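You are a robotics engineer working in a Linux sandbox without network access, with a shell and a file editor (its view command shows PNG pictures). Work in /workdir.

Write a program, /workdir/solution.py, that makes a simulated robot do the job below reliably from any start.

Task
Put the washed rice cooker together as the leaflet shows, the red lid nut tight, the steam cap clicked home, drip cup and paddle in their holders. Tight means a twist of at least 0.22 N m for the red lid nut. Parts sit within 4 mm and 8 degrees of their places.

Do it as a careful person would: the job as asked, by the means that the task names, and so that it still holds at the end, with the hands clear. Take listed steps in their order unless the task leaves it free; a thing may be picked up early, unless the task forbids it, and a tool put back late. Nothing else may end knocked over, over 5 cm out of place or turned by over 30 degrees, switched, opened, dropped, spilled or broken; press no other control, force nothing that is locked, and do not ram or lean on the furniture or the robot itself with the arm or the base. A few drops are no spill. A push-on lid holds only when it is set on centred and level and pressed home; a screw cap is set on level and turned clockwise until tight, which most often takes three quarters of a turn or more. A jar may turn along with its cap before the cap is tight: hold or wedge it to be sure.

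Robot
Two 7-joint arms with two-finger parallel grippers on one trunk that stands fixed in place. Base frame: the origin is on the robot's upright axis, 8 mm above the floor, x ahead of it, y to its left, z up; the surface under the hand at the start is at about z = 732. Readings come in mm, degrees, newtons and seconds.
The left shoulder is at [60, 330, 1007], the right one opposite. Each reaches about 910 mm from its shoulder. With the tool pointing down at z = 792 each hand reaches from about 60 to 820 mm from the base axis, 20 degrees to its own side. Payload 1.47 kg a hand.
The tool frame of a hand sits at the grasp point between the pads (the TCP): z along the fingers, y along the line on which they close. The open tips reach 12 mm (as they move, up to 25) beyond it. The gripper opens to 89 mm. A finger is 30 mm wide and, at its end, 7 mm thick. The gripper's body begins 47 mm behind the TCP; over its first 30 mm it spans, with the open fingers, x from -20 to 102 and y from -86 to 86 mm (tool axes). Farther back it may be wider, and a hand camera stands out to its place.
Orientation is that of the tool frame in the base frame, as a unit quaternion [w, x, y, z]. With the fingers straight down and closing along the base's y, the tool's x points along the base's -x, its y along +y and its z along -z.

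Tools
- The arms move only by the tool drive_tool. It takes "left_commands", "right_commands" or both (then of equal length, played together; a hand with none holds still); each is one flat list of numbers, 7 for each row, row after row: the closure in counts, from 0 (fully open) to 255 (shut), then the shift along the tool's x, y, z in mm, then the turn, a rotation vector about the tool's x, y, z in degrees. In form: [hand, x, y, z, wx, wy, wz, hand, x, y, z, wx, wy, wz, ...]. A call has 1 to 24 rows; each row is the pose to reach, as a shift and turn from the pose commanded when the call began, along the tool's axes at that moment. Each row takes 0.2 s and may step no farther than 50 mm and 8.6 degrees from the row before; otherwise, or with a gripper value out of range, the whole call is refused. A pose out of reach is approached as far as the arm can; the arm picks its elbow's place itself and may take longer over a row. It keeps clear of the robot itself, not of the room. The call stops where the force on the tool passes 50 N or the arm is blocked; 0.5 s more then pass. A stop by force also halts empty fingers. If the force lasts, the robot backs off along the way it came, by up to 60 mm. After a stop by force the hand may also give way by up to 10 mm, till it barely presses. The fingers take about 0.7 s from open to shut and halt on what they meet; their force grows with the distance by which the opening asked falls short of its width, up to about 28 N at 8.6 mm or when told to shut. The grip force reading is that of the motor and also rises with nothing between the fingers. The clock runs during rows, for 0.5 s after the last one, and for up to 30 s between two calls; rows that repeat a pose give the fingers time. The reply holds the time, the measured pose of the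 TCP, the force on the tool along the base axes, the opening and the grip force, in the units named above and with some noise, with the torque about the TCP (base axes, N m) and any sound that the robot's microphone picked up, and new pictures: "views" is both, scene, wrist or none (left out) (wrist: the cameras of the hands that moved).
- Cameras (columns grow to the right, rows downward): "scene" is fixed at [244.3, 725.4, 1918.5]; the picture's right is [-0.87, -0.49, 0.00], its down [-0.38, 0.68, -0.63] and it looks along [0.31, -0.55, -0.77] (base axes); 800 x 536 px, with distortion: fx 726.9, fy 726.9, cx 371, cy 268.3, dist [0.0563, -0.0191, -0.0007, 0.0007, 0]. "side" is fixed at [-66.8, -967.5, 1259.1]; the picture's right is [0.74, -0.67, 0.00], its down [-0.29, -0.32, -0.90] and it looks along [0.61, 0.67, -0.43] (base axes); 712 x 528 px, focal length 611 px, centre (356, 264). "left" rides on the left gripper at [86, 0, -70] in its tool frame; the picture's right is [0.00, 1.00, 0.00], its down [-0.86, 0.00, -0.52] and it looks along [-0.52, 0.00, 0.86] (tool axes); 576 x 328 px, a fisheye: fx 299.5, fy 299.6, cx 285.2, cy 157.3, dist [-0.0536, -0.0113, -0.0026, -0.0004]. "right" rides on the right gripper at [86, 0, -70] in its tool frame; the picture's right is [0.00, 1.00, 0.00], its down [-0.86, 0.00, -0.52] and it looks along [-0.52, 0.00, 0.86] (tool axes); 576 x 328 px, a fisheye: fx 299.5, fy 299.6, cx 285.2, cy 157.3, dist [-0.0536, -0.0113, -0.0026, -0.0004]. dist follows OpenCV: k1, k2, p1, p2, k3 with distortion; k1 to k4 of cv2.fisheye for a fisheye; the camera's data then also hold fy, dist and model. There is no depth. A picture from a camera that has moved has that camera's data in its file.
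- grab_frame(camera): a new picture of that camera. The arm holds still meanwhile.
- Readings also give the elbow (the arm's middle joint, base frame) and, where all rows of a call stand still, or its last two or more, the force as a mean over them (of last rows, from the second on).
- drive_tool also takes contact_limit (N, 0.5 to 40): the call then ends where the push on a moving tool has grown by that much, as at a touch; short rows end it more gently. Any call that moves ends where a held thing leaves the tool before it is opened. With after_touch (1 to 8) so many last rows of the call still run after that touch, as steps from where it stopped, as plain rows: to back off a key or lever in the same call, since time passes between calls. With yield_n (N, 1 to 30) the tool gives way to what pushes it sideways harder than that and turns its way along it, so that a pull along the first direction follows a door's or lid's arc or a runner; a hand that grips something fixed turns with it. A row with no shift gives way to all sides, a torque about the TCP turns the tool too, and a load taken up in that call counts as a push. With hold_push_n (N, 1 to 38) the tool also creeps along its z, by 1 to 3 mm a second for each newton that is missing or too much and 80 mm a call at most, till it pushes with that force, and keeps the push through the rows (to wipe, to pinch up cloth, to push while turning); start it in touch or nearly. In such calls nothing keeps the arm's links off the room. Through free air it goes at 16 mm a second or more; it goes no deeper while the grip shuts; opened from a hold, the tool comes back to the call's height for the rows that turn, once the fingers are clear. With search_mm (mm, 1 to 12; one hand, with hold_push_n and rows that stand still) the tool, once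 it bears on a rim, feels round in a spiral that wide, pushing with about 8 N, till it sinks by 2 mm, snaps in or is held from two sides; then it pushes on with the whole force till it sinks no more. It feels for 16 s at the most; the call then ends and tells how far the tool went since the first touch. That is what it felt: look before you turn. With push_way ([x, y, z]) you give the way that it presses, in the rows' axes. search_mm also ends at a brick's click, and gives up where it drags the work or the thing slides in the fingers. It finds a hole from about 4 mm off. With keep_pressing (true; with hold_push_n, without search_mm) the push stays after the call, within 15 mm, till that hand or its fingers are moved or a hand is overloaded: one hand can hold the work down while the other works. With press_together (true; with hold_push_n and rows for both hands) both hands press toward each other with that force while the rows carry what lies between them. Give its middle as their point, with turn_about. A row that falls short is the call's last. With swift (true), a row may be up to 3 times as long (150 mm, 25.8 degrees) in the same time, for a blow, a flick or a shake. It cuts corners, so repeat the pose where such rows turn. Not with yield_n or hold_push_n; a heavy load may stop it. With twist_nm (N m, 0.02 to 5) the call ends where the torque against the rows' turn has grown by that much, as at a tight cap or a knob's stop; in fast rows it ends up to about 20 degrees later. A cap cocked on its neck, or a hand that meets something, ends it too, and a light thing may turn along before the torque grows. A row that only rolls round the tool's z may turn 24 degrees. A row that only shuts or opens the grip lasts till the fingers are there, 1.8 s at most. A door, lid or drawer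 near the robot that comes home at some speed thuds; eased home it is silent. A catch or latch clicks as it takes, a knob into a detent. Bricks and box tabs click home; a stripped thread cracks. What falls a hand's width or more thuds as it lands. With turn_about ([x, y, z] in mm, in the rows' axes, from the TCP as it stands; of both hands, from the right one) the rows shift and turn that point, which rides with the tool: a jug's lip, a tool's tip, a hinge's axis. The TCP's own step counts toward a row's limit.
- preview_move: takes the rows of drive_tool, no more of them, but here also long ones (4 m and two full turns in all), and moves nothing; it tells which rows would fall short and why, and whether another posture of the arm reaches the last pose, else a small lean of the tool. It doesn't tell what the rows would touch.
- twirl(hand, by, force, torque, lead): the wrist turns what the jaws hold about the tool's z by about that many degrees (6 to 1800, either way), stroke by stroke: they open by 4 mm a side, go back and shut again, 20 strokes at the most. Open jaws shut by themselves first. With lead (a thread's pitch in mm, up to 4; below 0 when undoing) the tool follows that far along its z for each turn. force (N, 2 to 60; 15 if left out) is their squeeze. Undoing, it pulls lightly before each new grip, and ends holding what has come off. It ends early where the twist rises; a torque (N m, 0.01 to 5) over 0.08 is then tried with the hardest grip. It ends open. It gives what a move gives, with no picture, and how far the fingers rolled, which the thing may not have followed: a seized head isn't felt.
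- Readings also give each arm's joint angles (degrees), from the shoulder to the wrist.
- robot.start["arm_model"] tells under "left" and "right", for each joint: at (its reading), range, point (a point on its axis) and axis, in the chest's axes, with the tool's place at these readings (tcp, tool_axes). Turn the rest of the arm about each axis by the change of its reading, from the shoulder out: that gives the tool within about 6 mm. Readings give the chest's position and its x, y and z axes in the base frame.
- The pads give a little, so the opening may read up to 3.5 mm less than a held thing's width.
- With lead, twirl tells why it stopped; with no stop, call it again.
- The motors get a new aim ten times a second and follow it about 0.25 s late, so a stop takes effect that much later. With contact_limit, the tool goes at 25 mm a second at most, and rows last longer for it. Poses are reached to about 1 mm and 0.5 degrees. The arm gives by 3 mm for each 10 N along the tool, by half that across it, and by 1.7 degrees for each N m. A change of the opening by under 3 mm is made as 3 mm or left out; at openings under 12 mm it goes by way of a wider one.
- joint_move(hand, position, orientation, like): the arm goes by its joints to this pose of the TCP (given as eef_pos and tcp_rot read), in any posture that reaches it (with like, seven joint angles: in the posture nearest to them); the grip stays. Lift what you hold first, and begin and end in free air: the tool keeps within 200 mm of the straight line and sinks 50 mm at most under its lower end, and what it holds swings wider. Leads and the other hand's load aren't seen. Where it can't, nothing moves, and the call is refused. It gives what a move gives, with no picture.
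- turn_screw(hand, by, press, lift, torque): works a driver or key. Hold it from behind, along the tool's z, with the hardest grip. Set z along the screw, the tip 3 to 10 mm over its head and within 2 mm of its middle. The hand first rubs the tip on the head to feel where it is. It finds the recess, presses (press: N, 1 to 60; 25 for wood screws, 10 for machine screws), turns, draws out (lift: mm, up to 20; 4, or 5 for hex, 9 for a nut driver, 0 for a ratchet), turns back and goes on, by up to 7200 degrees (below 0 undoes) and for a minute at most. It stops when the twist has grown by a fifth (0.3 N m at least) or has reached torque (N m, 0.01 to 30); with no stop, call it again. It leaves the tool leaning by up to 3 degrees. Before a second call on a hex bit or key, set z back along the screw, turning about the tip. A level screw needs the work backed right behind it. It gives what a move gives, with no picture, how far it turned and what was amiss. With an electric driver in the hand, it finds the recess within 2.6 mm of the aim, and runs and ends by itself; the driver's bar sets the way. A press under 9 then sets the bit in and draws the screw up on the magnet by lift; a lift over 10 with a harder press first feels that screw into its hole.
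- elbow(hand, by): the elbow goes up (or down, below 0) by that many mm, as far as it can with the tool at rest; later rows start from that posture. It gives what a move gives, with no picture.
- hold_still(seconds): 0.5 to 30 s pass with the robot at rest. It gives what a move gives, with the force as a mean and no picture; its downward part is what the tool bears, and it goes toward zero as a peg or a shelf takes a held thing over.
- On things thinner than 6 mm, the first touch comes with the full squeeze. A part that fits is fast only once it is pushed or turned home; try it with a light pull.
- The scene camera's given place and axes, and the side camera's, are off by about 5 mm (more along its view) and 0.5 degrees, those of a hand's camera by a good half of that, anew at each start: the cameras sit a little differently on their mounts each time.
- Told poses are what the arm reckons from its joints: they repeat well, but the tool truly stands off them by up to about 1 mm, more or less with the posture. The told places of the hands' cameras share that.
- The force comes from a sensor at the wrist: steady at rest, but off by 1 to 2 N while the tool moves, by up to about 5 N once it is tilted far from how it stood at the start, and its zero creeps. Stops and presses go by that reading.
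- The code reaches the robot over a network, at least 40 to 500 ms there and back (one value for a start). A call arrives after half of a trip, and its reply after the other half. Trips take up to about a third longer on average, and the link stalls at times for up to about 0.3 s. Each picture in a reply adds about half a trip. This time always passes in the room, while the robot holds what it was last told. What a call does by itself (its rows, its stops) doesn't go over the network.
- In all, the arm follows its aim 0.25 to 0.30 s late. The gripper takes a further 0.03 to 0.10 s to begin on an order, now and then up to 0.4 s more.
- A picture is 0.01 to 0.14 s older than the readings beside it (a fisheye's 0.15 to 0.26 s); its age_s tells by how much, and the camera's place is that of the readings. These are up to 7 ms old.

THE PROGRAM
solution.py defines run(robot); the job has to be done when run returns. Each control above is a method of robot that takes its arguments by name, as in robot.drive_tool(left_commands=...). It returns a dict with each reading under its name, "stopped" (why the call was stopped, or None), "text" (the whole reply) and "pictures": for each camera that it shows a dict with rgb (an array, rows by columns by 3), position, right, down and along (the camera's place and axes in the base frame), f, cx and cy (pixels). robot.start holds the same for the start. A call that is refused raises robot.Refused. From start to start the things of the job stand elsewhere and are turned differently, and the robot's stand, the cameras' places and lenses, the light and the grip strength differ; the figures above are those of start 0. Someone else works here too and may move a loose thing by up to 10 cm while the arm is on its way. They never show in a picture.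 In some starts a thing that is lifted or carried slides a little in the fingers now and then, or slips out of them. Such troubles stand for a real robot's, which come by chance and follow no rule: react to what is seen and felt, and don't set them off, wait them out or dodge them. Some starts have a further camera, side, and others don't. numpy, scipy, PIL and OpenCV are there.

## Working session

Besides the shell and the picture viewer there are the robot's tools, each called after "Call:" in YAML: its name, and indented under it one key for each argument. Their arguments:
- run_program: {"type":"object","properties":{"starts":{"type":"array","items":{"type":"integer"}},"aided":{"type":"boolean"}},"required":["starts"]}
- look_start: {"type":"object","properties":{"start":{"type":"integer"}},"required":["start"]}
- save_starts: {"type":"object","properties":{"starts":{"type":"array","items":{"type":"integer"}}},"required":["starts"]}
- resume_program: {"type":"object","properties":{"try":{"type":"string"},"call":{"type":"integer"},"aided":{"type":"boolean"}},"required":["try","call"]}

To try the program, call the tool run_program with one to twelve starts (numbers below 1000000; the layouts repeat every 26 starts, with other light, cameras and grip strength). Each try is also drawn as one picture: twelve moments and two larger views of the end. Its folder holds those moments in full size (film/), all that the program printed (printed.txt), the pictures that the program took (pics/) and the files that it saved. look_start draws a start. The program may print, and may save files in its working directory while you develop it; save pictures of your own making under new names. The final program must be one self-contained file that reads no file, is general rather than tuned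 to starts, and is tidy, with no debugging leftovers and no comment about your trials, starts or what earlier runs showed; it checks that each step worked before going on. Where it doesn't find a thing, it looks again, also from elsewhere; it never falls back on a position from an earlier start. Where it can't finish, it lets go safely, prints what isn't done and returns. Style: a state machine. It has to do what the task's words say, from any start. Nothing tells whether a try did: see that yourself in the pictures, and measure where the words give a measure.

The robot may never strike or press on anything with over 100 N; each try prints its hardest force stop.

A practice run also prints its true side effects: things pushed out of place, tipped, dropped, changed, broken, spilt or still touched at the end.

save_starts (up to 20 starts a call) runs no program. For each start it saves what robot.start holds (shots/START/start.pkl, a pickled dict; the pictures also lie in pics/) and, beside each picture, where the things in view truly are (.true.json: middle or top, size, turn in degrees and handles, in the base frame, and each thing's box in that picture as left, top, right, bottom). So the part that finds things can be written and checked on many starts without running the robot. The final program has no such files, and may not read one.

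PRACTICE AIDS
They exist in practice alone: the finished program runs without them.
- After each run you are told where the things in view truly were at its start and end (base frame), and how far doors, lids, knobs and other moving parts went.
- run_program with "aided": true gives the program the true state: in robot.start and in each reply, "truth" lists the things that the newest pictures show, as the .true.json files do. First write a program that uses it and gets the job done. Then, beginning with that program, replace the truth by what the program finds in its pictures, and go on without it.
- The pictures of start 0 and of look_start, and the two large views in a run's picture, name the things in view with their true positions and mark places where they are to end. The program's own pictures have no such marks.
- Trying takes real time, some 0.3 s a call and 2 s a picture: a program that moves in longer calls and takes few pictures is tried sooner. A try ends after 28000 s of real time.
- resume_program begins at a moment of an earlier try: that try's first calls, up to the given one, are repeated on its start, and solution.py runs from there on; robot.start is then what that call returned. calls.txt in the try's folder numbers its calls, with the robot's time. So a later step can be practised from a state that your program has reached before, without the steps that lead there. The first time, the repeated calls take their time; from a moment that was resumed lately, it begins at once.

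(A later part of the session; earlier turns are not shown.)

Call:
run_program:
  starts: [0]

```text
start 0: the program ran to its end; ended at 112 s after 77 calls; force stops 0; side effects: none; picture: runs/007_start0/film.png
truly, at the start (base frame, mm): rice cooker body middle [669.0, -189.0, 806.0], turned -95.0 degrees; inner pot middle [888.0, 73.0, 788.0], turned -84.0 degrees; steaming insert middle [662.0, 62.0, 763.0], turned -95.0 degrees; grey sealing gasket middle [573.0, -442.0, 739.0], turned -100.0 degrees; steel pressure plate middle [815.0, -469.0, 758.0], turned -97.0 degrees; cream lid shell middle [527.0, -662.0, 752.0], turned -103.0 degrees; pressure weight middle [565.0, 103.0, 745.0], turned -94.0 degrees; red float pin middle [531.0, 323.0, 752.0], turned -87.0 degrees; drip cup middle [722.0, -618.0, 756.0], turned -125.0 degrees; rice paddle middle [606.0, 301.0, 819.0], turned -87.0 degrees; red lid nut middle [713.0, 179.0, 744.0], turned -81.0 degrees; black steam cap middle [538.0, 278.0, 755.0], turned -87.0 degrees; draining block middle [572.0, 299.0, 753.0], turned -87.0 degrees
truly, at the end (base frame, mm): rice cooker body middle [669.0, -189.0, 806.0], turned -95.0 degrees; inner pot middle [888.0, 73.0, 788.0], turned -84.0 degrees; steaming insert middle [662.0, 62.0, 763.0], turned -95.0 degrees; grey sealing gasket middle [573.0, -442.0, 739.0], turned -100.0 degrees; steel pressure plate middle [815.0, -469.0, 758.0], turned -97.0 degrees; cream lid shell middle [527.0, -662.0, 752.0], turned -103.0 degrees; pressure weight middle [565.0, 103.0, 745.0], turned -94.0 degrees; red float pin middle [531.0, 323.0, 752.0], turned -87.0 degrees; drip cup middle [722.0, -618.0, 756.0], turned -125.0 degrees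; rice paddle middle [606.0, 301.0, 819.0], turned -87.0 degrees; red lid nut middle [713.0, 179.0, 744.0], turned -81.0 degrees; black steam cap middle [538.0, 278.0, 755.0], turned -87.0 degrees; leaflet middle [1032.0, -440.0, 856.0], turned -96.0 degrees; draining block middle [572.0, 299.0, 753.0], turned -87.0 degrees
[-0.1, 0.0, 0.3]
left_wrist_torque: [0.0, -0.02, 0.0]
left_width: 88.8
left_grasp_force: 0.0
left_joint angles: [94.8, -26.0, -57.6, 116.8, -22.2, 78.7, -135.6]
left_elbow: [113.0, 428.9, 1283.0]
right_eef_pos: [422.8, -299.8, 756.3]
right_tcp_rot: [0.001, 1.0, 0.001, -0.001]
right_contact_force: [0.1, -0.5, 0.2]
right_wrist_torque: [0.08, 0.02, 0.0]
right_width: 0.0
right_grasp_force: 22.6
right_joint angles: [1.9, 7.0, 2.7, 150.9, -1.2, 22.2, 5.6]
right_elbow: [148.0, -325.0, 1290.8]
right joints allow a turn about the tool's z of: [180.0, -190.0]
chest position: [0.1, -0.2, 1006.9]
chest axes: [[1.0, 0.0, 0.0001], [0.0, 1.0, 0.0], [-0.0001, 0.0, 1.0]]
stopped in row 7 (right hand): the force on the tool changed by as much as was asked; the commanded pose now lies on the row's line, as far along as the tool got
jump [-3. 44. -1. 78.  1. 14.  0.] err [-0.3  0.2 -0.8] [-0.4  0.1  0.4 -0.2 -0.1  0.2 -0.2] real 1.7 76.7
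   45 [0.3 0.3 1.1] [-0.05 -0.03  0.32] [-2.4, 45.4, -1.5, 78.4, 0.6, 11.2, 0.7] 78.4
   45 [ 0.  -0.7  0.2] [ 0.02 -0.03 -0.15] [-2.9, 47.0, -0.7, 78.9, 0.7, 9.1, 0.0] 80.0
   45 [-0.2  0.2 -0.7] [ 0.02 -0.03 -0.15] [-3.1, 48.9, -0.6, 78.9, 0.7, 7.2, -0.1] 81.5
   45 [0.3 0.1 0.2] [ 0.02 -0.03 -0.15] [-3.1, 51.0, -0.6, 78.9, 0.7, 5.1, -0.1] 83.3
   45 [ 0.   0.3 -0.1] [-0.05  0.07  0.32] [-2.5, 53.2, -1.4, 78.5, 0.8, 3.2, 0.6] 85.0
jump [-2. 52. -1. 70.  1.  3.  1.] err [-0.3  0.  -1. ] [-0.4  0.   0.5 -0.2  0.2  0.3 -0.5] real 1.3 89.1
   55 [0.5 1.  0.7] [0.04 0.08 0.15] [-2.4, 54.1, -1.6, 69.9, 0.9, 1.0, 0.5] 90.8
   55 [ 0.3 -1.7  0. ] [-0.01  0.08 -0.  ] [-2.1, 56.1, -1.7, 69.8, 1.0, -0.8, 0.7] 92.3
   55 [-0.8  0.4 -1. ] [-0.01  0.08 -0.  ] [-2.5, 58.4, -1.4, 68.8, 0.9, -2.3, 0.5] 94.1
   55 [0.6 0.5 1.3] [-0.01 -0.02  0.  ] [-2.5, 60.7, -1.4, 68.6, 0.9, -4.3, 0.5] 95.8
   55 [ 0.3 -0.9  0.2] [-0.01 -0.02  0.  ] [-2.3, 63.0, -1.5, 67.6, 1.0, -5.6, 0.7] 97.4
jump [-40.  24.  30. 127.  -3. -28. -12.] err [-0.7  0.   0.1] [ 1.2 -0.  -1.8 -0.1 -2.1 -0.2  2.3] real 1.6 102.4
   60 [-0.2  0.4 -0.1] [ 0.06 -0.36  0.01] [-37.2, 26.7, 26.5, 127.0, -3.8, -29.8, -11.4] 104.0
   60 [ 0.3 -0.4 -0.2] [0.34 0.4  0.02] [-35.8, 30.0, 25.2, 126.9, -3.5, -33.7, -12.7] 105.9
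   60 [0.2 0.  0.1] [-0.19  0.07 -0.  ] [-35.2, 33.1, 24.5, 126.3, -3.9, -35.6, -13.2] 107.6
   60 [-0.2  0.1  0.7] [ 0.06 -0.36  0.01] [-34.0, 36.1, 23.3, 125.4, -3.6, -37.3, -14.3] 109.2
   60 [-0.1  0.4 -1. ] [-0.19  0.07 -0.  ] [-33.5, 39.5, 22.7, 124.6, -4.2, -40.0, -14.7] 110.7
```

```bash
cd /workdir; cat runs/007_start0/printed.txt | grep -v '^left\|^chest' | cut -c1-330 | head -52
```

```text
jump [  1.  -2.   4. 151.   0.  31.   5.] err [0.4 0.6 0.5] [ 6.6  0.1 -6.7 -0.  -0.6  0.   0.5] real 2.0 3.8
time: 3.8

30 78.9 0.1 5.0 | 60 68.0 0.0 6.1 | 100 54.1 0.0 7.3 | 140 39.9 0.0 8.4 | 180 26.1 0.0 9.6 | 210 15.8 0.0 10.7 | 230 7.9 0.1 11.8 | 245 4.0 0.1 13.2 | 255 0.0 22.8 14.3 | 225 10.9 0.1 15.5 | 200 18.8 0.1 16.6 | 255 0.0 22.4 17.8 | 
  settle (0, 0, -25) [ 1.2 -0.1 -0.2] [-0.34 -0.23 -0.  ] later [ 1.1  0.  -0.5]
  settle (0, 0, -25) [ 0.  -0.1  0.4] [0.23 0.11 0.34] later [ 0.  -0.2  0.3]
  settle (0, 0, -25) [-0.1 -0.1 -0.9] [ 0.11  0.11 -0.11] later [-0.1 -0.1 -0.8]
  settle (3, 0, 0) [0.2 0.5 0.8] [ 0.11  0.11 -0.  ] later [0.1 0.4 0.5]
  settle (3, 0, 0) [-0.8 -0.3 -0.4] [-0.34 -0.11 -0.  ] later [-0.8 -0.2 -0.4]
  settle (3, 0, 0) [0.1 0.4 0.7] [0.11 0.23 0.34] later [0.2 0.3 0.7]
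  settle (0, 1, 0) [ 0.  -0.3 -0.3] [ 0.11  0.11 -0.11] later [ 0.  -0.2 -0.3]
  settle (0, 1, 0) [ 0.1 -0.2 -0.3] [-0.34 -0.11 -0.  ] later [ 0.1 -0.3 -0.3]
  settle (0, 1, 0) [ 0.1 -0.1  0. ] [ 0.34 -0.34 -0.11] later [ 0.2 -0.1  0. ]
  settle (-0.5, -0.5, 0) [-0.3 -0.5 -0.1] [ 0.11  0.11 -0.11] later [-0.2 -0.5  0. ]
  settle (-0.5, -0.5, 0) [0.2 1.1 0. ] [-0.34 -0.11  0.46] later [0.2 1.1 0. ]
  settle (-0.5, -0.5, 0) [-0.1 -0.5  0. ] [ 0.11  0.11 -0.11] later [-0.1 -0.4  0. ]
STOP stopped in row 12 (right hand): the force on the tool changed by as much as was asked; the commanded pose now lies on the row's line, as far along as the tool got
touch t=46.5 right [ 422.5 -299.6  756.4] F [ 0.1 -0.1  0.2] T [0.02 0.01 0.01] w 0.0 gf 22.3 q [  1.9   6.9   2.7 151.1  -1.2  21.9   5.7] stopped in row 12 (right hand): the force on the tool changed by as much as was asked; the commanded pose now lies on the row's line, as far along as the tool got
later t=47.7 right [ 422.5 -299.7  756.4] F [ 0.1 -0.1  0.3] T [0.02 0.   0.01] w 0.0 gf 22.3 q [  1.9   6.9   2.7 151.2  -1.3  21.9   5.7] None
   up [ 422.5 -299.7  757.3] [-0.1 -0.2 -0.1]
   up [ 422.5 -299.7  757.3] [ 0.  -0.1  0.1]
   up [ 422.5 -299.8  758.2] [ 0.  -0.1  0. ]
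STOP stopped in row 22 (right hand): the force on the tool changed by as much as was asked; the commanded pose now lies on the row's line, as far along as the tool got
touch t=57.7 right [ 422.4 -299.1  756.4] F [ 0.3 -0.5  0.6] T [0.09 0.02 0.  ] w 0.0 gf 22.9 q [ 1.80e+00  6.90e+00  2.90e+00  1.51e+02 -1.00e-01  2.21e+01  5.10e+00] stopped in row 22 (right hand): the force on the tool changed by as much as was asked; the commanded pose now lies on the row's line, as far along as the tool got
later t=58.9 right [ 422.4 -299.1  756.4] F [ 0.1 -0.4  0.6] T [0.06 0.   0.01] w 0.0 gf 22.4 q [ 1.80e+00  6.90e+00  2.90e+00  1.51e+02 -1.00e-01  2.21e+01  5.10e+00] None
   up [ 422.2 -299.4  757.3] [-0.3 -0.4  0. ]
   up [ 422.3 -299.4  757.3] [-0.2 -0.4  0. ]
   up [ 422.3 -299.4  758.3] [ 0.  -0.3  0. ]
STOP stopped in row 7 (right hand): the force on the tool changed by as much as was asked; the commanded pose now lies on the row's line, as far along as the tool got
touch t=66.3 right [ 422.8 -299.8  756.3] F [ 0.1 -0.5  0.2] T [0.08 0.02 0.  ] w 0.0 gf 22.6 q [  1.9   7.    2.7 150.9  -1.2  22.2   5.6] stopped in row 7 (right hand): the force on the tool changed by as much as was asked; the commanded pose now lies on the row's line, as far along as the tool got
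later t=67.5 right [ 423.  -299.8  756.3] F [ 0.2 -0.6  0.2] T [0.09 0.03 0.  ] w 0.0 gf 22.5 q [  1.9   7.    2.7 150.9  -1.2  22.1   5.6] None
   up [ 423.  -300.   757.4] [ 0.1 -0.6  0. ]
   up [ 423.  -300.   757.4] [-0.2 -0.6  0. ]
   up [ 422.7 -299.8  758.2] [-0.2 -0.4  0. ]
time: 66.3
right_eef_pos: [422.8, -299.8, 756.3]
right_tcp_rot: [0.001, 1.0, 0.001, -0.001]
right_contact_force: [0.1, -0.5, 0.2]
right_wrist_torque: [0.08, 0.02, 0.0]
right_width: 0.0
right_grasp_force: 22.6
right_joint angles: [1.9, 7.0, 2.7, 150.9, -1.2, 22.2, 5.6]
right_elbow: [148.0, -325.0, 1290.8]
right joints allow a turn about the tool's z of: [180.0, -190.0]
stopped in row 7 (right hand): the force on the tool changed by as much as was asked; the commanded pose now lies on the row's line, as far along as the tool got
jump [-3. 44. -1. 78.  1. 14.  0.] err [-0.3  0.2 -0.8] [-0.4  0.1  0.4 -0.2 -0.1  0.2 -0.2] real 1.7 76.7
   45 [0.3 0.3 1.1] [-0.05 -0.03  0.32] [-2.4, 45.4, -1.5, 78.4, 0.6, 11.2, 0.7] 78.4
   45 [ 0.  -0.7  0.2] [ 0.02 -0.03 -0.15] [-2.9, 47.0, -0.7, 78.9, 0.7, 9.1, 0.0] 80.0
   45 [-0.2  0.2 -0.7] [ 0.02 -0.03 -0.15] [-3.1, 48.9, -0.6, 78.9, 0.7, 7.2, -0.1] 81.5
   45 [0.3 0.1 0.2] [ 0.02 -0.03 -0.15] [-3.1, 51.0, -0.6, 78.9, 0.7, 5.1, -0.1] 83.3
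   45 [ 0.   0.3 -0.1] [-0.05  0.07  0.32] [-2.5, 53.2, -1.4, 78.5, 0.8, 3.2, 0.6] 85.0
jump [-2. 52. -1. 70.  1.  3.  1.] err [-0.3  0.  -1. ] [-0.4  0.   0.5 -0.2  0.2  0.3 -0.5] real 1.3 89.1
```

```bash
cd /workdir && ls && ls dev runs && cat dev/base.py && cat dev/arm0.py
```

```text
dev
pics
runs
shots
solution.py
start0
dev:
a.png
arm0.py
b.png
base.py
c.png
cal_004_start0.json
cal_006_start0.json
cal_006_start5.json
e1.py
e2.py
e3.py
m1.py
m2.py
m3.py
m4.py
m5.py
m6.py
m7.py
m8.py
meas.py
mont.py
scene0.png
scene1.png
scene2.png
side0.png
side1.png
side2.png
t1.py
tab.py

runs:
003_start0
004_start0
006_start0
006_start5
007_start0
import math
import numpy as np
import cv2
from scipy.spatial.transform import Rotation as Rot
from scipy.optimize import least_squares

def rx(a): return Rot.from_euler('x', a, degrees=True).as_matrix()
def ry(a): return Rot.from_euler('y', a, degrees=True).as_matrix()
def rz(a): return Rot.from_euler('z', a, degrees=True).as_matrix()
def vec(*a): return np.array(a, float)
def unit(v): return np.asarray(v, float) / np.linalg.norm(v)
def q2m(q): return Rot.from_quat([q[1], q[2], q[3], q[0]]).as_matrix()
def m2q(R):
    x, y, z, w = Rot.from_matrix(R).as_quat()
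    return [float(w), float(x), float(y), float(z)]
def rotvec(R): return Rot.from_matrix(R).as_rotvec(degrees=True)
def rotmat(v): return Rot.from_rotvec(v, degrees=True).as_matrix()
DOWN = np.diag([-1., 1., -1.])
UP = vec(0, 0, 1)
def tool(yaw=0, lean=0, roll=0):
    """lean: fingers tip toward the heading yaw; roll about the fingers"""
    return rz(yaw) @ ry(-lean) @ rz(roll) @ DOWN

class Cam:
    def __init__(s, d):
        s.p = np.array(d['position'], float)
        R = np.array([d['right'], d['down'], d['along']], float).T
        u, _, vt = np.linalg.svd(R); s.R = u @ vt
        s.f = vec(d['f'], d.get('fy', d['f'])); s.c = vec(d['cx'], d['cy'])
        s.model = d.get('model'); s.dist = np.array(d['dist'], float) if d.get('dist') is not None else np.zeros(5)
        s.rgb = d.get('rgb')
    def project(s, P):
        Q = (np.asarray(P, float) - s.p) @ s.R
        if s.model == 'fisheye':
            r = np.hypot(Q[..., 0], Q[..., 1]) + 1e-12
            t = np.arctan2(r, Q[..., 2]); t2 = t * t; k = s.dist
            td = t * (1 + t2 * (k[0] + t2 * (k[1] + t2 * (k[2] + t2 * k[3]))))
            return Q[..., :2] * (td / r)[..., None] * s.f + s.c
        x = Q[..., 0] / Q[..., 2]; y = Q[..., 1] / Q[..., 2]; r2 = x * x + y * y
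        k1, k2, p1, p2, k3 = s.dist
        g = 1 + r2 * (k1 + r2 * (k2 + r2 * k3))
        return np.stack([x * g + 2 * p1 * x * y + p2 * (r2 + 2 * x * x), y * g + p1 * (r2 + 2 * y * y) + 2 * p2 * x * y], -1) * s.f + s.c
    def rays(s, uv):
        uv = np.asarray(uv, float); m = (uv - s.c) / s.f
        if s.model == 'fisheye':
            td = np.hypot(m[..., 0], m[..., 1]) + 1e-12; t = td.copy(); k = s.dist
            for _ in range(12):
                t2 = t * t; t = td / (1 + t2 * (k[0] + t2 * (k[1] + t2 * (k[2] + t2 * k[3]))))
            d = np.concatenate([m * (np.sin(t) / td)[..., None], np.cos(t)[..., None]], -1)
        else:
            n = cv2.undistortPoints(m.reshape(-1, 1, 2), np.eye(3), s.dist).reshape(m.shape)
            d = np.concatenate([n, np.ones_like(n[..., :1])], -1); d /= np.linalg.norm(d, axis=-1, keepdims=True)
        return d @ s.R.T
    def at_z(s, uv, z):
        d = s.rays(uv); return s.p + d * ((z - s.p[2]) / d[..., 2])[..., None]

def triangulate(cams, uvs):
    A = np.zeros((3, 3)); b = np.zeros(3)
    for c, uv in zip(cams, uvs):
        d = c.rays(uv); M = np.eye(3) - np.outer(d, d); A += M; b += M @ c.p
    return np.linalg.solve(A, b)

class Kin:
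    def __init__(s, start, side):
        m = start['arm_model'][side]
        C = np.array(start['chest axes'], float).T; c = np.array(start['chest position'], float)
        s.q0 = np.array(m['at'], float); s.lim = np.array(m['range'], float)
        s.pt = np.array(m['point']) @ C.T + c; s.ax = np.array(m['axis']) @ C.T
        s.ax /= np.linalg.norm(s.ax, axis=1, keepdims=True)
        s.tcp = C @ np.array(m['tcp']) + c; s.R0 = C @ np.array(m['tool_axes']).T
        s.K = np.array([[[0, -a[2], a[1]], [a[2], 0, -a[0]], [-a[1], a[0], 0]] for a in s.ax]); s.K2 = s.K @ s.K
    def fk(s, q):
        R = np.eye(3); t = np.zeros(3); pts = []; axs = []
        for i, a in enumerate(np.radians(q - s.q0)):
            pts.append(R @ s.pt[i] + t); axs.append(R @ s.ax[i])
            Ri = np.eye(3) + math.sin(a) * s.K[i] + (1 - math.cos(a)) * s.K2[i]
            t = t + R @ (s.pt[i] - Ri @ s.pt[i]); R = R @ Ri
        return R @ s.tcp + t, R @ s.R0, np.array(pts), np.array(axs)
    def ik(s, p, R, q, n=60):
        q = np.array(q, float)
        for _ in range(n):
            pp, RR, pts, axs = s.fk(q)
            e = np.r_[p - pp, 200 * np.radians(rotvec(R @ RR.T))]
            if np.linalg.norm(e) < .05: break
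            J = np.r_[np.cross(axs, pp - pts).T, 200 * axs.T]
            dq = np.degrees(J.T @ np.linalg.solve(J @ J.T + 25 * np.eye(6), e))
            dq *= min(1, 12 / np.abs(dq).max())
            q = np.clip(q + dq, s.lim[:, 0], s.lim[:, 1])
        return q, np.linalg.norm(e)

import pickle
CAM_P = vec(86, 0, -70)
class Arm:
    def __init__(s, robot, side):
        s.robot = robot; s.side = side; s.grip = 0; s.take(robot.start); s.kin = Kin(robot.start, side) if 'arm_model' in robot.start else None
    def take(s, r):
        s.r = r; k = s.side
        s.p = np.array(r[k + '_eef_pos'], float); s.R = q2m(r[k + '_tcp_rot']); s.q = np.array(r[k + '_joint angles'], float)
        s.F = np.array(r[k + '_contact_force'], float); s.T = np.array(r[k + '_wrist_torque'], float); s.w = r[k + '_width']
        return r
    def drive(s, rows, **kw):
        return s.take(s.robot.drive_tool(**{s.side + '_commands': [float(x) for r in rows for x in r]}, **kw))
    def move(s, p=None, R=None, step=40, turn=8, **kw):
        p = s.p.copy() if p is None else np.array(p, float); R = s.R.copy() if R is None else R
        while True:
            d = s.R.T @ (p - s.p); w = rotvec(s.R.T @ R)
            n = max(1, math.ceil(max(np.linalg.norm(d) / step, np.linalg.norm(w) / turn)))
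            m = min(n, 24)
            r = s.drive([[s.grip, *(d * i / n), *(w * i / n)] for i in range(1, m + 1)], **kw)
            if r['stopped']: print('STOP', r['stopped'])
            if m == n or r['stopped']: return r
    def fingers(s, g):
        s.grip = g; return s.drive([[g, 0, 0, 0, 0, 0, 0]])
    def jump(s, p, R, like=None):
        kw = {} if like is None else {'like': [float(x) for x in like]}
        return s.take(s.robot.joint_move(hand=s.side, position=[float(x) for x in p], orientation=m2q(R), **kw))
    def snap(s, name, cam=None):
        r = dict(s.r); r.update(s.robot.grab_frame(camera=cam or s.side))
        pickle.dump(r, open(name + '.pkl', 'wb')); return r
    def view(s, target, dist, R):
        """TCP that has the camera look at target from dist"""
        return np.array(target, float) - R @ (CAM_P + dist * unit([-.36, 0, .93]))
    def show(s, tag=''):
        print(tag, 't=%.1f' % s.r['time'], s.side, np.round(s.p, 1), 'F', s.F, 'T', s.T, 'w', s.w, 'gf', s.r[s.side + '_grasp_force'], 'q', s.q, s.r['stopped'])
```

```bash
cd /workdir && cat dev/meas.py && cat dev/tab.py && cat dev/mont.py
```

```text
import sys; sys.path.insert(0,'/workdir/dev')
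from base import *
import pickle,glob,os
np.set_printoptions(precision=2,suppress=True,linewidth=160)
CAM_P=vec(86,0,-70); GAM=float(os.environ.get('GAM',2.2))
class View(Cam):
    def __init__(s,f):
        r=pickle.load(open(f,'rb')); s.name=os.path.basename(f)[:-4]; s.r=r
        s.side=list(r['pictures'])[0]; Cam.__init__(s,r['pictures'][s.side])
        s.f0=s.f.copy(); s.c0=s.c.copy(); s.p0=s.p.copy(); s.R0=s.R.copy(); s.img=cv2.GaussianBlur(255*(s.rgb.astype(np.float32)/255)**GAM,(0,0),.6)
        s.mask=np.ones(s.rgb.shape[:2],np.uint8)
        if s.side in('left','right'):
            s.tp=np.array(r[s.side+'_eef_pos']); s.tR=q2m(r[s.side+'_tcp_rot']); s.w=r[s.side+'_width']
            if s.w>85:
                for poly in ([(135,192),(195,192),(208,250),(195,328),(40,328),(95,270)],[(375,192),(440,192),(480,270),(535,328),(380,328),(365,250)]):
                    cv2.fillPoly(s.mask,[np.array(poly)],0)
            s.mask[312:]=0
            yy,xx=np.mgrid[:328,:576]; s.mask[np.hypot(xx-287,yy-163)>298]=0
    def mount(s,m,e=np.zeros(6)):
        s.p=s.p0+s.R0@m[:3]+e[:3]; s.R=rotmat(e[3:])@s.R0@rotmat(m[3:])
def circle(c,r,n=60,a0=0,a1=360):
    a=np.radians(a0+(a1-a0)*(np.arange(n)+.5)/n)
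    return np.c_[c[0]+r*np.cos(a),c[1]+r*np.sin(a),np.full(n,c[2]),-np.sin(a),np.cos(a),0*a]
def seg(a,b,n=8,m=.12):
    a=np.array(a,float);b=np.array(b,float);t=np.linspace(m,1-m,n)[:,None]
    return np.c_[a+(b-a)*t,np.tile(unit(b-a),(n,1))]
def rect(x0,x1,y0,y1,z,n=8):
    return np.vstack([seg((x0,y0,z),(x1,y0,z),n),seg((x1,y0,z),(x1,y1,z),n),seg((x1,y1,z),(x0,y1,z),n),seg((x0,y1,z),(x0,y0,z),n)])
def sil(c,r,z0,z1,eye,n=8):
    d=eye[:2]-np.array(c[:2]);D=np.linalg.norm(d);a=math.atan2(d[1],d[0]);b=math.acos(min(1,r/D))
    p=[np.array(c[:2])+r*vec(math.cos(a+s*b),math.sin(a+s*b)) for s in(1,-1)]
    return np.vstack([seg((*p[0],z0),(*p[0],z1),n),seg((*p[1],z1),(*p[1],z0),n)])
def place(M,x,y,z,yaw):
    R=rz(yaw); return np.c_[M[:,:3]@R.T+vec(x,y,z),M[:,3:]@R.T]
def search(v,M,rad,thr=.3):
    uv=v.project(M[:,:3]); t=v.project(M[:,:3]+.1*M[:,3:6])-uv; t/=np.linalg.norm(t,axis=1,keepdims=True)+1e-12
    n=np.c_[-t[:,1],t[:,0]]; s=np.arange(-rad-1,rad+1.01,.5)
    g=(uv[:,None]+n[:,None]*s[None,:,None]).astype(np.float32)
    pr=sum(cv2.remap(v.img,g[...,0]+np.float32(k)*t[:,:1].astype(np.float32),g[...,1]+np.float32(k)*t[:,1:].astype(np.float32),cv2.INTER_CUBIC) for k in(-1,0,1))/3
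    d=np.linalg.norm(pr[:,2:]-pr[:,:-2],axis=2); s=s[1:-1]
    w=d*np.exp(-.5*(s/(rad*.8))**2)
    pk=(d[:,1:-1]>=d[:,2:])&(d[:,1:-1]>=d[:,:-2]); i=np.argmax(w[:,1:-1]*pk,1)+1; k=np.arange(len(i))
    a,b,c=d[k,i-1],d[k,i],d[k,i+1]; off=s[i]+.5*np.clip(.5*(a-c)/(a-2*b+c-1e-9),-1,1)
    ok=pk[k,i-1]&(b>thr)&(cv2.remap(v.mask,g[...,0],g[...,1],cv2.INTER_NEAREST).min(1)>0)
    lum=pr.sum(2); v.pol=np.sign(lum[k,i+2]-lum[k,i])
    return uv+n*off[:,None],n,ok
def solve(views,model,P,free,rads=(8,5,3,2,2),pose_sig=None,thr=.3,verbose=True):
    P={k:np.atleast_1d(np.array(v,float)) for k,v in P.items()}; free=list(free)
    if pose_sig:
        for v in views: P.setdefault('e_'+v.name,np.zeros(6)); free.append('e_'+v.name)
    def unpack(x):
        Q=dict(P);i=0
        for k in free: Q[k]=x[i:i+len(P[k])];i+=len(P[k])
        return Q
    def sc(Q): return {k:(v[0] if len(v)==1 else v) for k,v in Q.items()}
    def setup(Q,v):
        v.mount(Q.get('m_'+v.side,np.zeros(6)),Q.get('e_'+v.name,np.zeros(6))); k=Q.get('k_'+v.side,np.zeros(3)); v.f=v.f0+k[0]; v.c=v.c0+k[1:]; return model(sc(Q),v)
    idx={};i=0
    for k in free: idx[k]=range(i,i+len(P[k]));i+=len(P[k])
    for rad in rads:
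        x0=np.concatenate([P[k] for k in free]); Js=[];rs=[];obs=[]
        for v in views:
            uv,n,ok=search(v,setup(P,v),rad,thr); obs.append((uv,n,ok))
            f=lambda x:((v.project(setup(unpack(x),v)[ok,:3])-uv[ok])*n[ok]).sum(1)
            def f(x):
                Q=unpack(x); M=setup(Q,v); return ((v.project(M[ok,:3])-uv[ok])*n[ok]).sum(1)+Q.get('b_'+v.side,0)*v.pol[ok]
            r=f(x0); J=np.zeros((len(r),len(x0)))
            for k in free:
                if k.startswith('e_') and k!='e_'+v.name: continue
                for i in idx[k]:
                    x=x0.copy();x[i]+=.01;J[:,i]=(f(x)-r)/.01
            Js.append(J);rs.append(r)
        J=np.vstack(Js);r=np.concatenate(rs);pw=np.zeros(len(x0))
        if pose_sig:
            for v in views: pw[idx['e_'+v.name]]=(.5/np.repeat(pose_sig,3))**2
        dx=np.zeros(len(x0))
        for c in np.geomspace(rad,rad/6,8):
            w=1/(1+((r+J@dx)/c)**2)**2
            dx=-np.linalg.solve(J.T@(J*w[:,None])+np.diag(pw+.01),J.T@(w*r)+pw*x0)
        P=unpack(x0+dx)
    if verbose:
        o=[]
        for v,(uv,n,ok) in zip(views,obs):
            M=setup(P,v); r=((v.project(M[ok,:3])-uv[ok])*n[ok]).sum(1)+P.get('b_'+v.side,0)*v.pol[ok]; o.append(f'{v.name}:{ok.sum()}/{np.median(abs(r)) if len(r) else 0:.2f}')
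        print(' '.join(o)); print({k:np.round(sc(P)[k],2).tolist() for k in free if not k.startswith('e_')})
    for v in views: setup(P,v)
    return sc(P)
def draw(views,model,P,out='/workdir/dev/a.png',size=450,cols=4,gamma=1):
    tiles=[]
    for v in views:
        uv=v.project(model(P,v)[:,:3]); lo=np.clip(uv.min(0),0,None);hi=np.minimum(uv.max(0),v.rgb.shape[1::-1]);c=(lo+hi)/2;k=size/((hi-lo).max()+24)
        A=np.array([[k,0,size/2-k*c[0]],[0,k,size/2-k*c[1]]])
        im=cv2.warpAffine((255*(v.rgb/255.)**gamma).astype(np.uint8),A,(size,size),flags=cv2.INTER_CUBIC)
        for p in uv@A[:,:2].T+A[:,2]:
            if abs(p).max()<5000: cv2.circle(im,(int(p[0]*16),int(p[1]*16)),14,(255,255,0),-1,cv2.LINE_AA,4)
        cv2.putText(im,v.name,(3,14),0,.5,(255,0,255)); tiles.append(im)
    tile(tiles,cols,out)
def tile(tiles,cols,out='/workdir/dev/a.png'):
    tiles=list(tiles)
    while len(tiles)%cols: tiles.append(tiles[0]*0)
    cv2.imwrite(out,np.vstack([np.hstack(tiles[i:i+cols]) for i in range(0,len(tiles),cols)])[...,::-1])
def ortho(v,o,ex,ey,half,px=4,gamma=1,grid=10):
    n=int(2*half*px); a=(np.arange(n)+.5)/px-half
    G=np.array(o,float)+a[None,:,None]*np.array(ex,float)-a[:,None,None]*np.array(ey,float)
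    uv=v.project(G).astype(np.float32); im=cv2.remap((255*(v.rgb/255.)**gamma).astype(np.uint8),uv[...,0],uv[...,1],cv2.INTER_CUBIC)
    for g in range(-int(half//grid)*grid,int(half)+1,grid):
        for h in range(-int(half//grid)*grid,int(half)+1,grid):
            cv2.circle(im,(int((g+half)*px),int((half-h)*px)),1,(255,255,0) if g and h else (255,0,255),-1)
    cv2.putText(im,v.name,(3,14),0,.5,(255,0,255)); return im
def truth(d):
    T={}
    for f in sorted(glob.glob(d+'/*.pkl')):
        for t in pickle.load(open(f,'rb')).get('truth',[]): T[t['name'].split()[-1]]=t
    return T
import json
def load(d,*pats):
    d='/workdir/runs/'+d; C=json.load(open('/workdir/dev/cal_'+d.split('/')[-1]+'.json'))
    V=[View(f) for k in pats for f in sorted(glob.glob(d+f'/{k}.pkl'))]
    for v in V: v.mount(np.array(C['m_'+v.side]))
    return V,C
import json,glob,pickle,numpy as np
T={}
for s in range(26):
    d={}
    for f in glob.glob(f'shots/{s}/pics/*.true.json'):
        for t in json.load(open(f))['things']: d[t['name']]=t
    T[s]=d
names=sorted({n for d in T.values() for n in d})
for n in names:
    print(n)
    for s in T:
        t=T[s].get(n)
        print('  ',s,*( (t['centre'],t['size'],t['yaw'],t['tilt'],t['foot_top_z'],{k:v for k,v in t.items() if k not in('name','centre','size','yaw','tilt','foot_top_z','box')} or '') if t else ['--']))
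import sys,pickle
from PIL import Image, ImageDraw
def load(f):
    if f.endswith('.pkl'):
        r=pickle.load(open(f,'rb')); return Image.fromarray(list(r['pictures'].values())[0]['rgb'])
    return Image.open(f).convert('RGB')
def mont(fs,cols,scale,out='dev/a.png'):
    ims=[load(f) for f in fs]
    w=int(max(i.width for i in ims)*scale);h=int(max(i.height for i in ims)*scale)
    W=Image.new('RGB',(w*cols,h*((len(ims)+cols-1)//cols)))
    for k,i in enumerate(ims):
        i=i.resize((int(i.width*scale),int(i.height*scale)),Image.BICUBIC)
        ImageDraw.Draw(i).text((4,4),fs[k].split('/')[-1],fill=(255,255,0))
        W.paste(i,((k%cols)*w,(k//cols)*h))
    W.save(out)
if __name__=='__main__':
    mont(sys.argv[4:],int(sys.argv[2]),float(sys.argv[3]),sys.argv[1])
```

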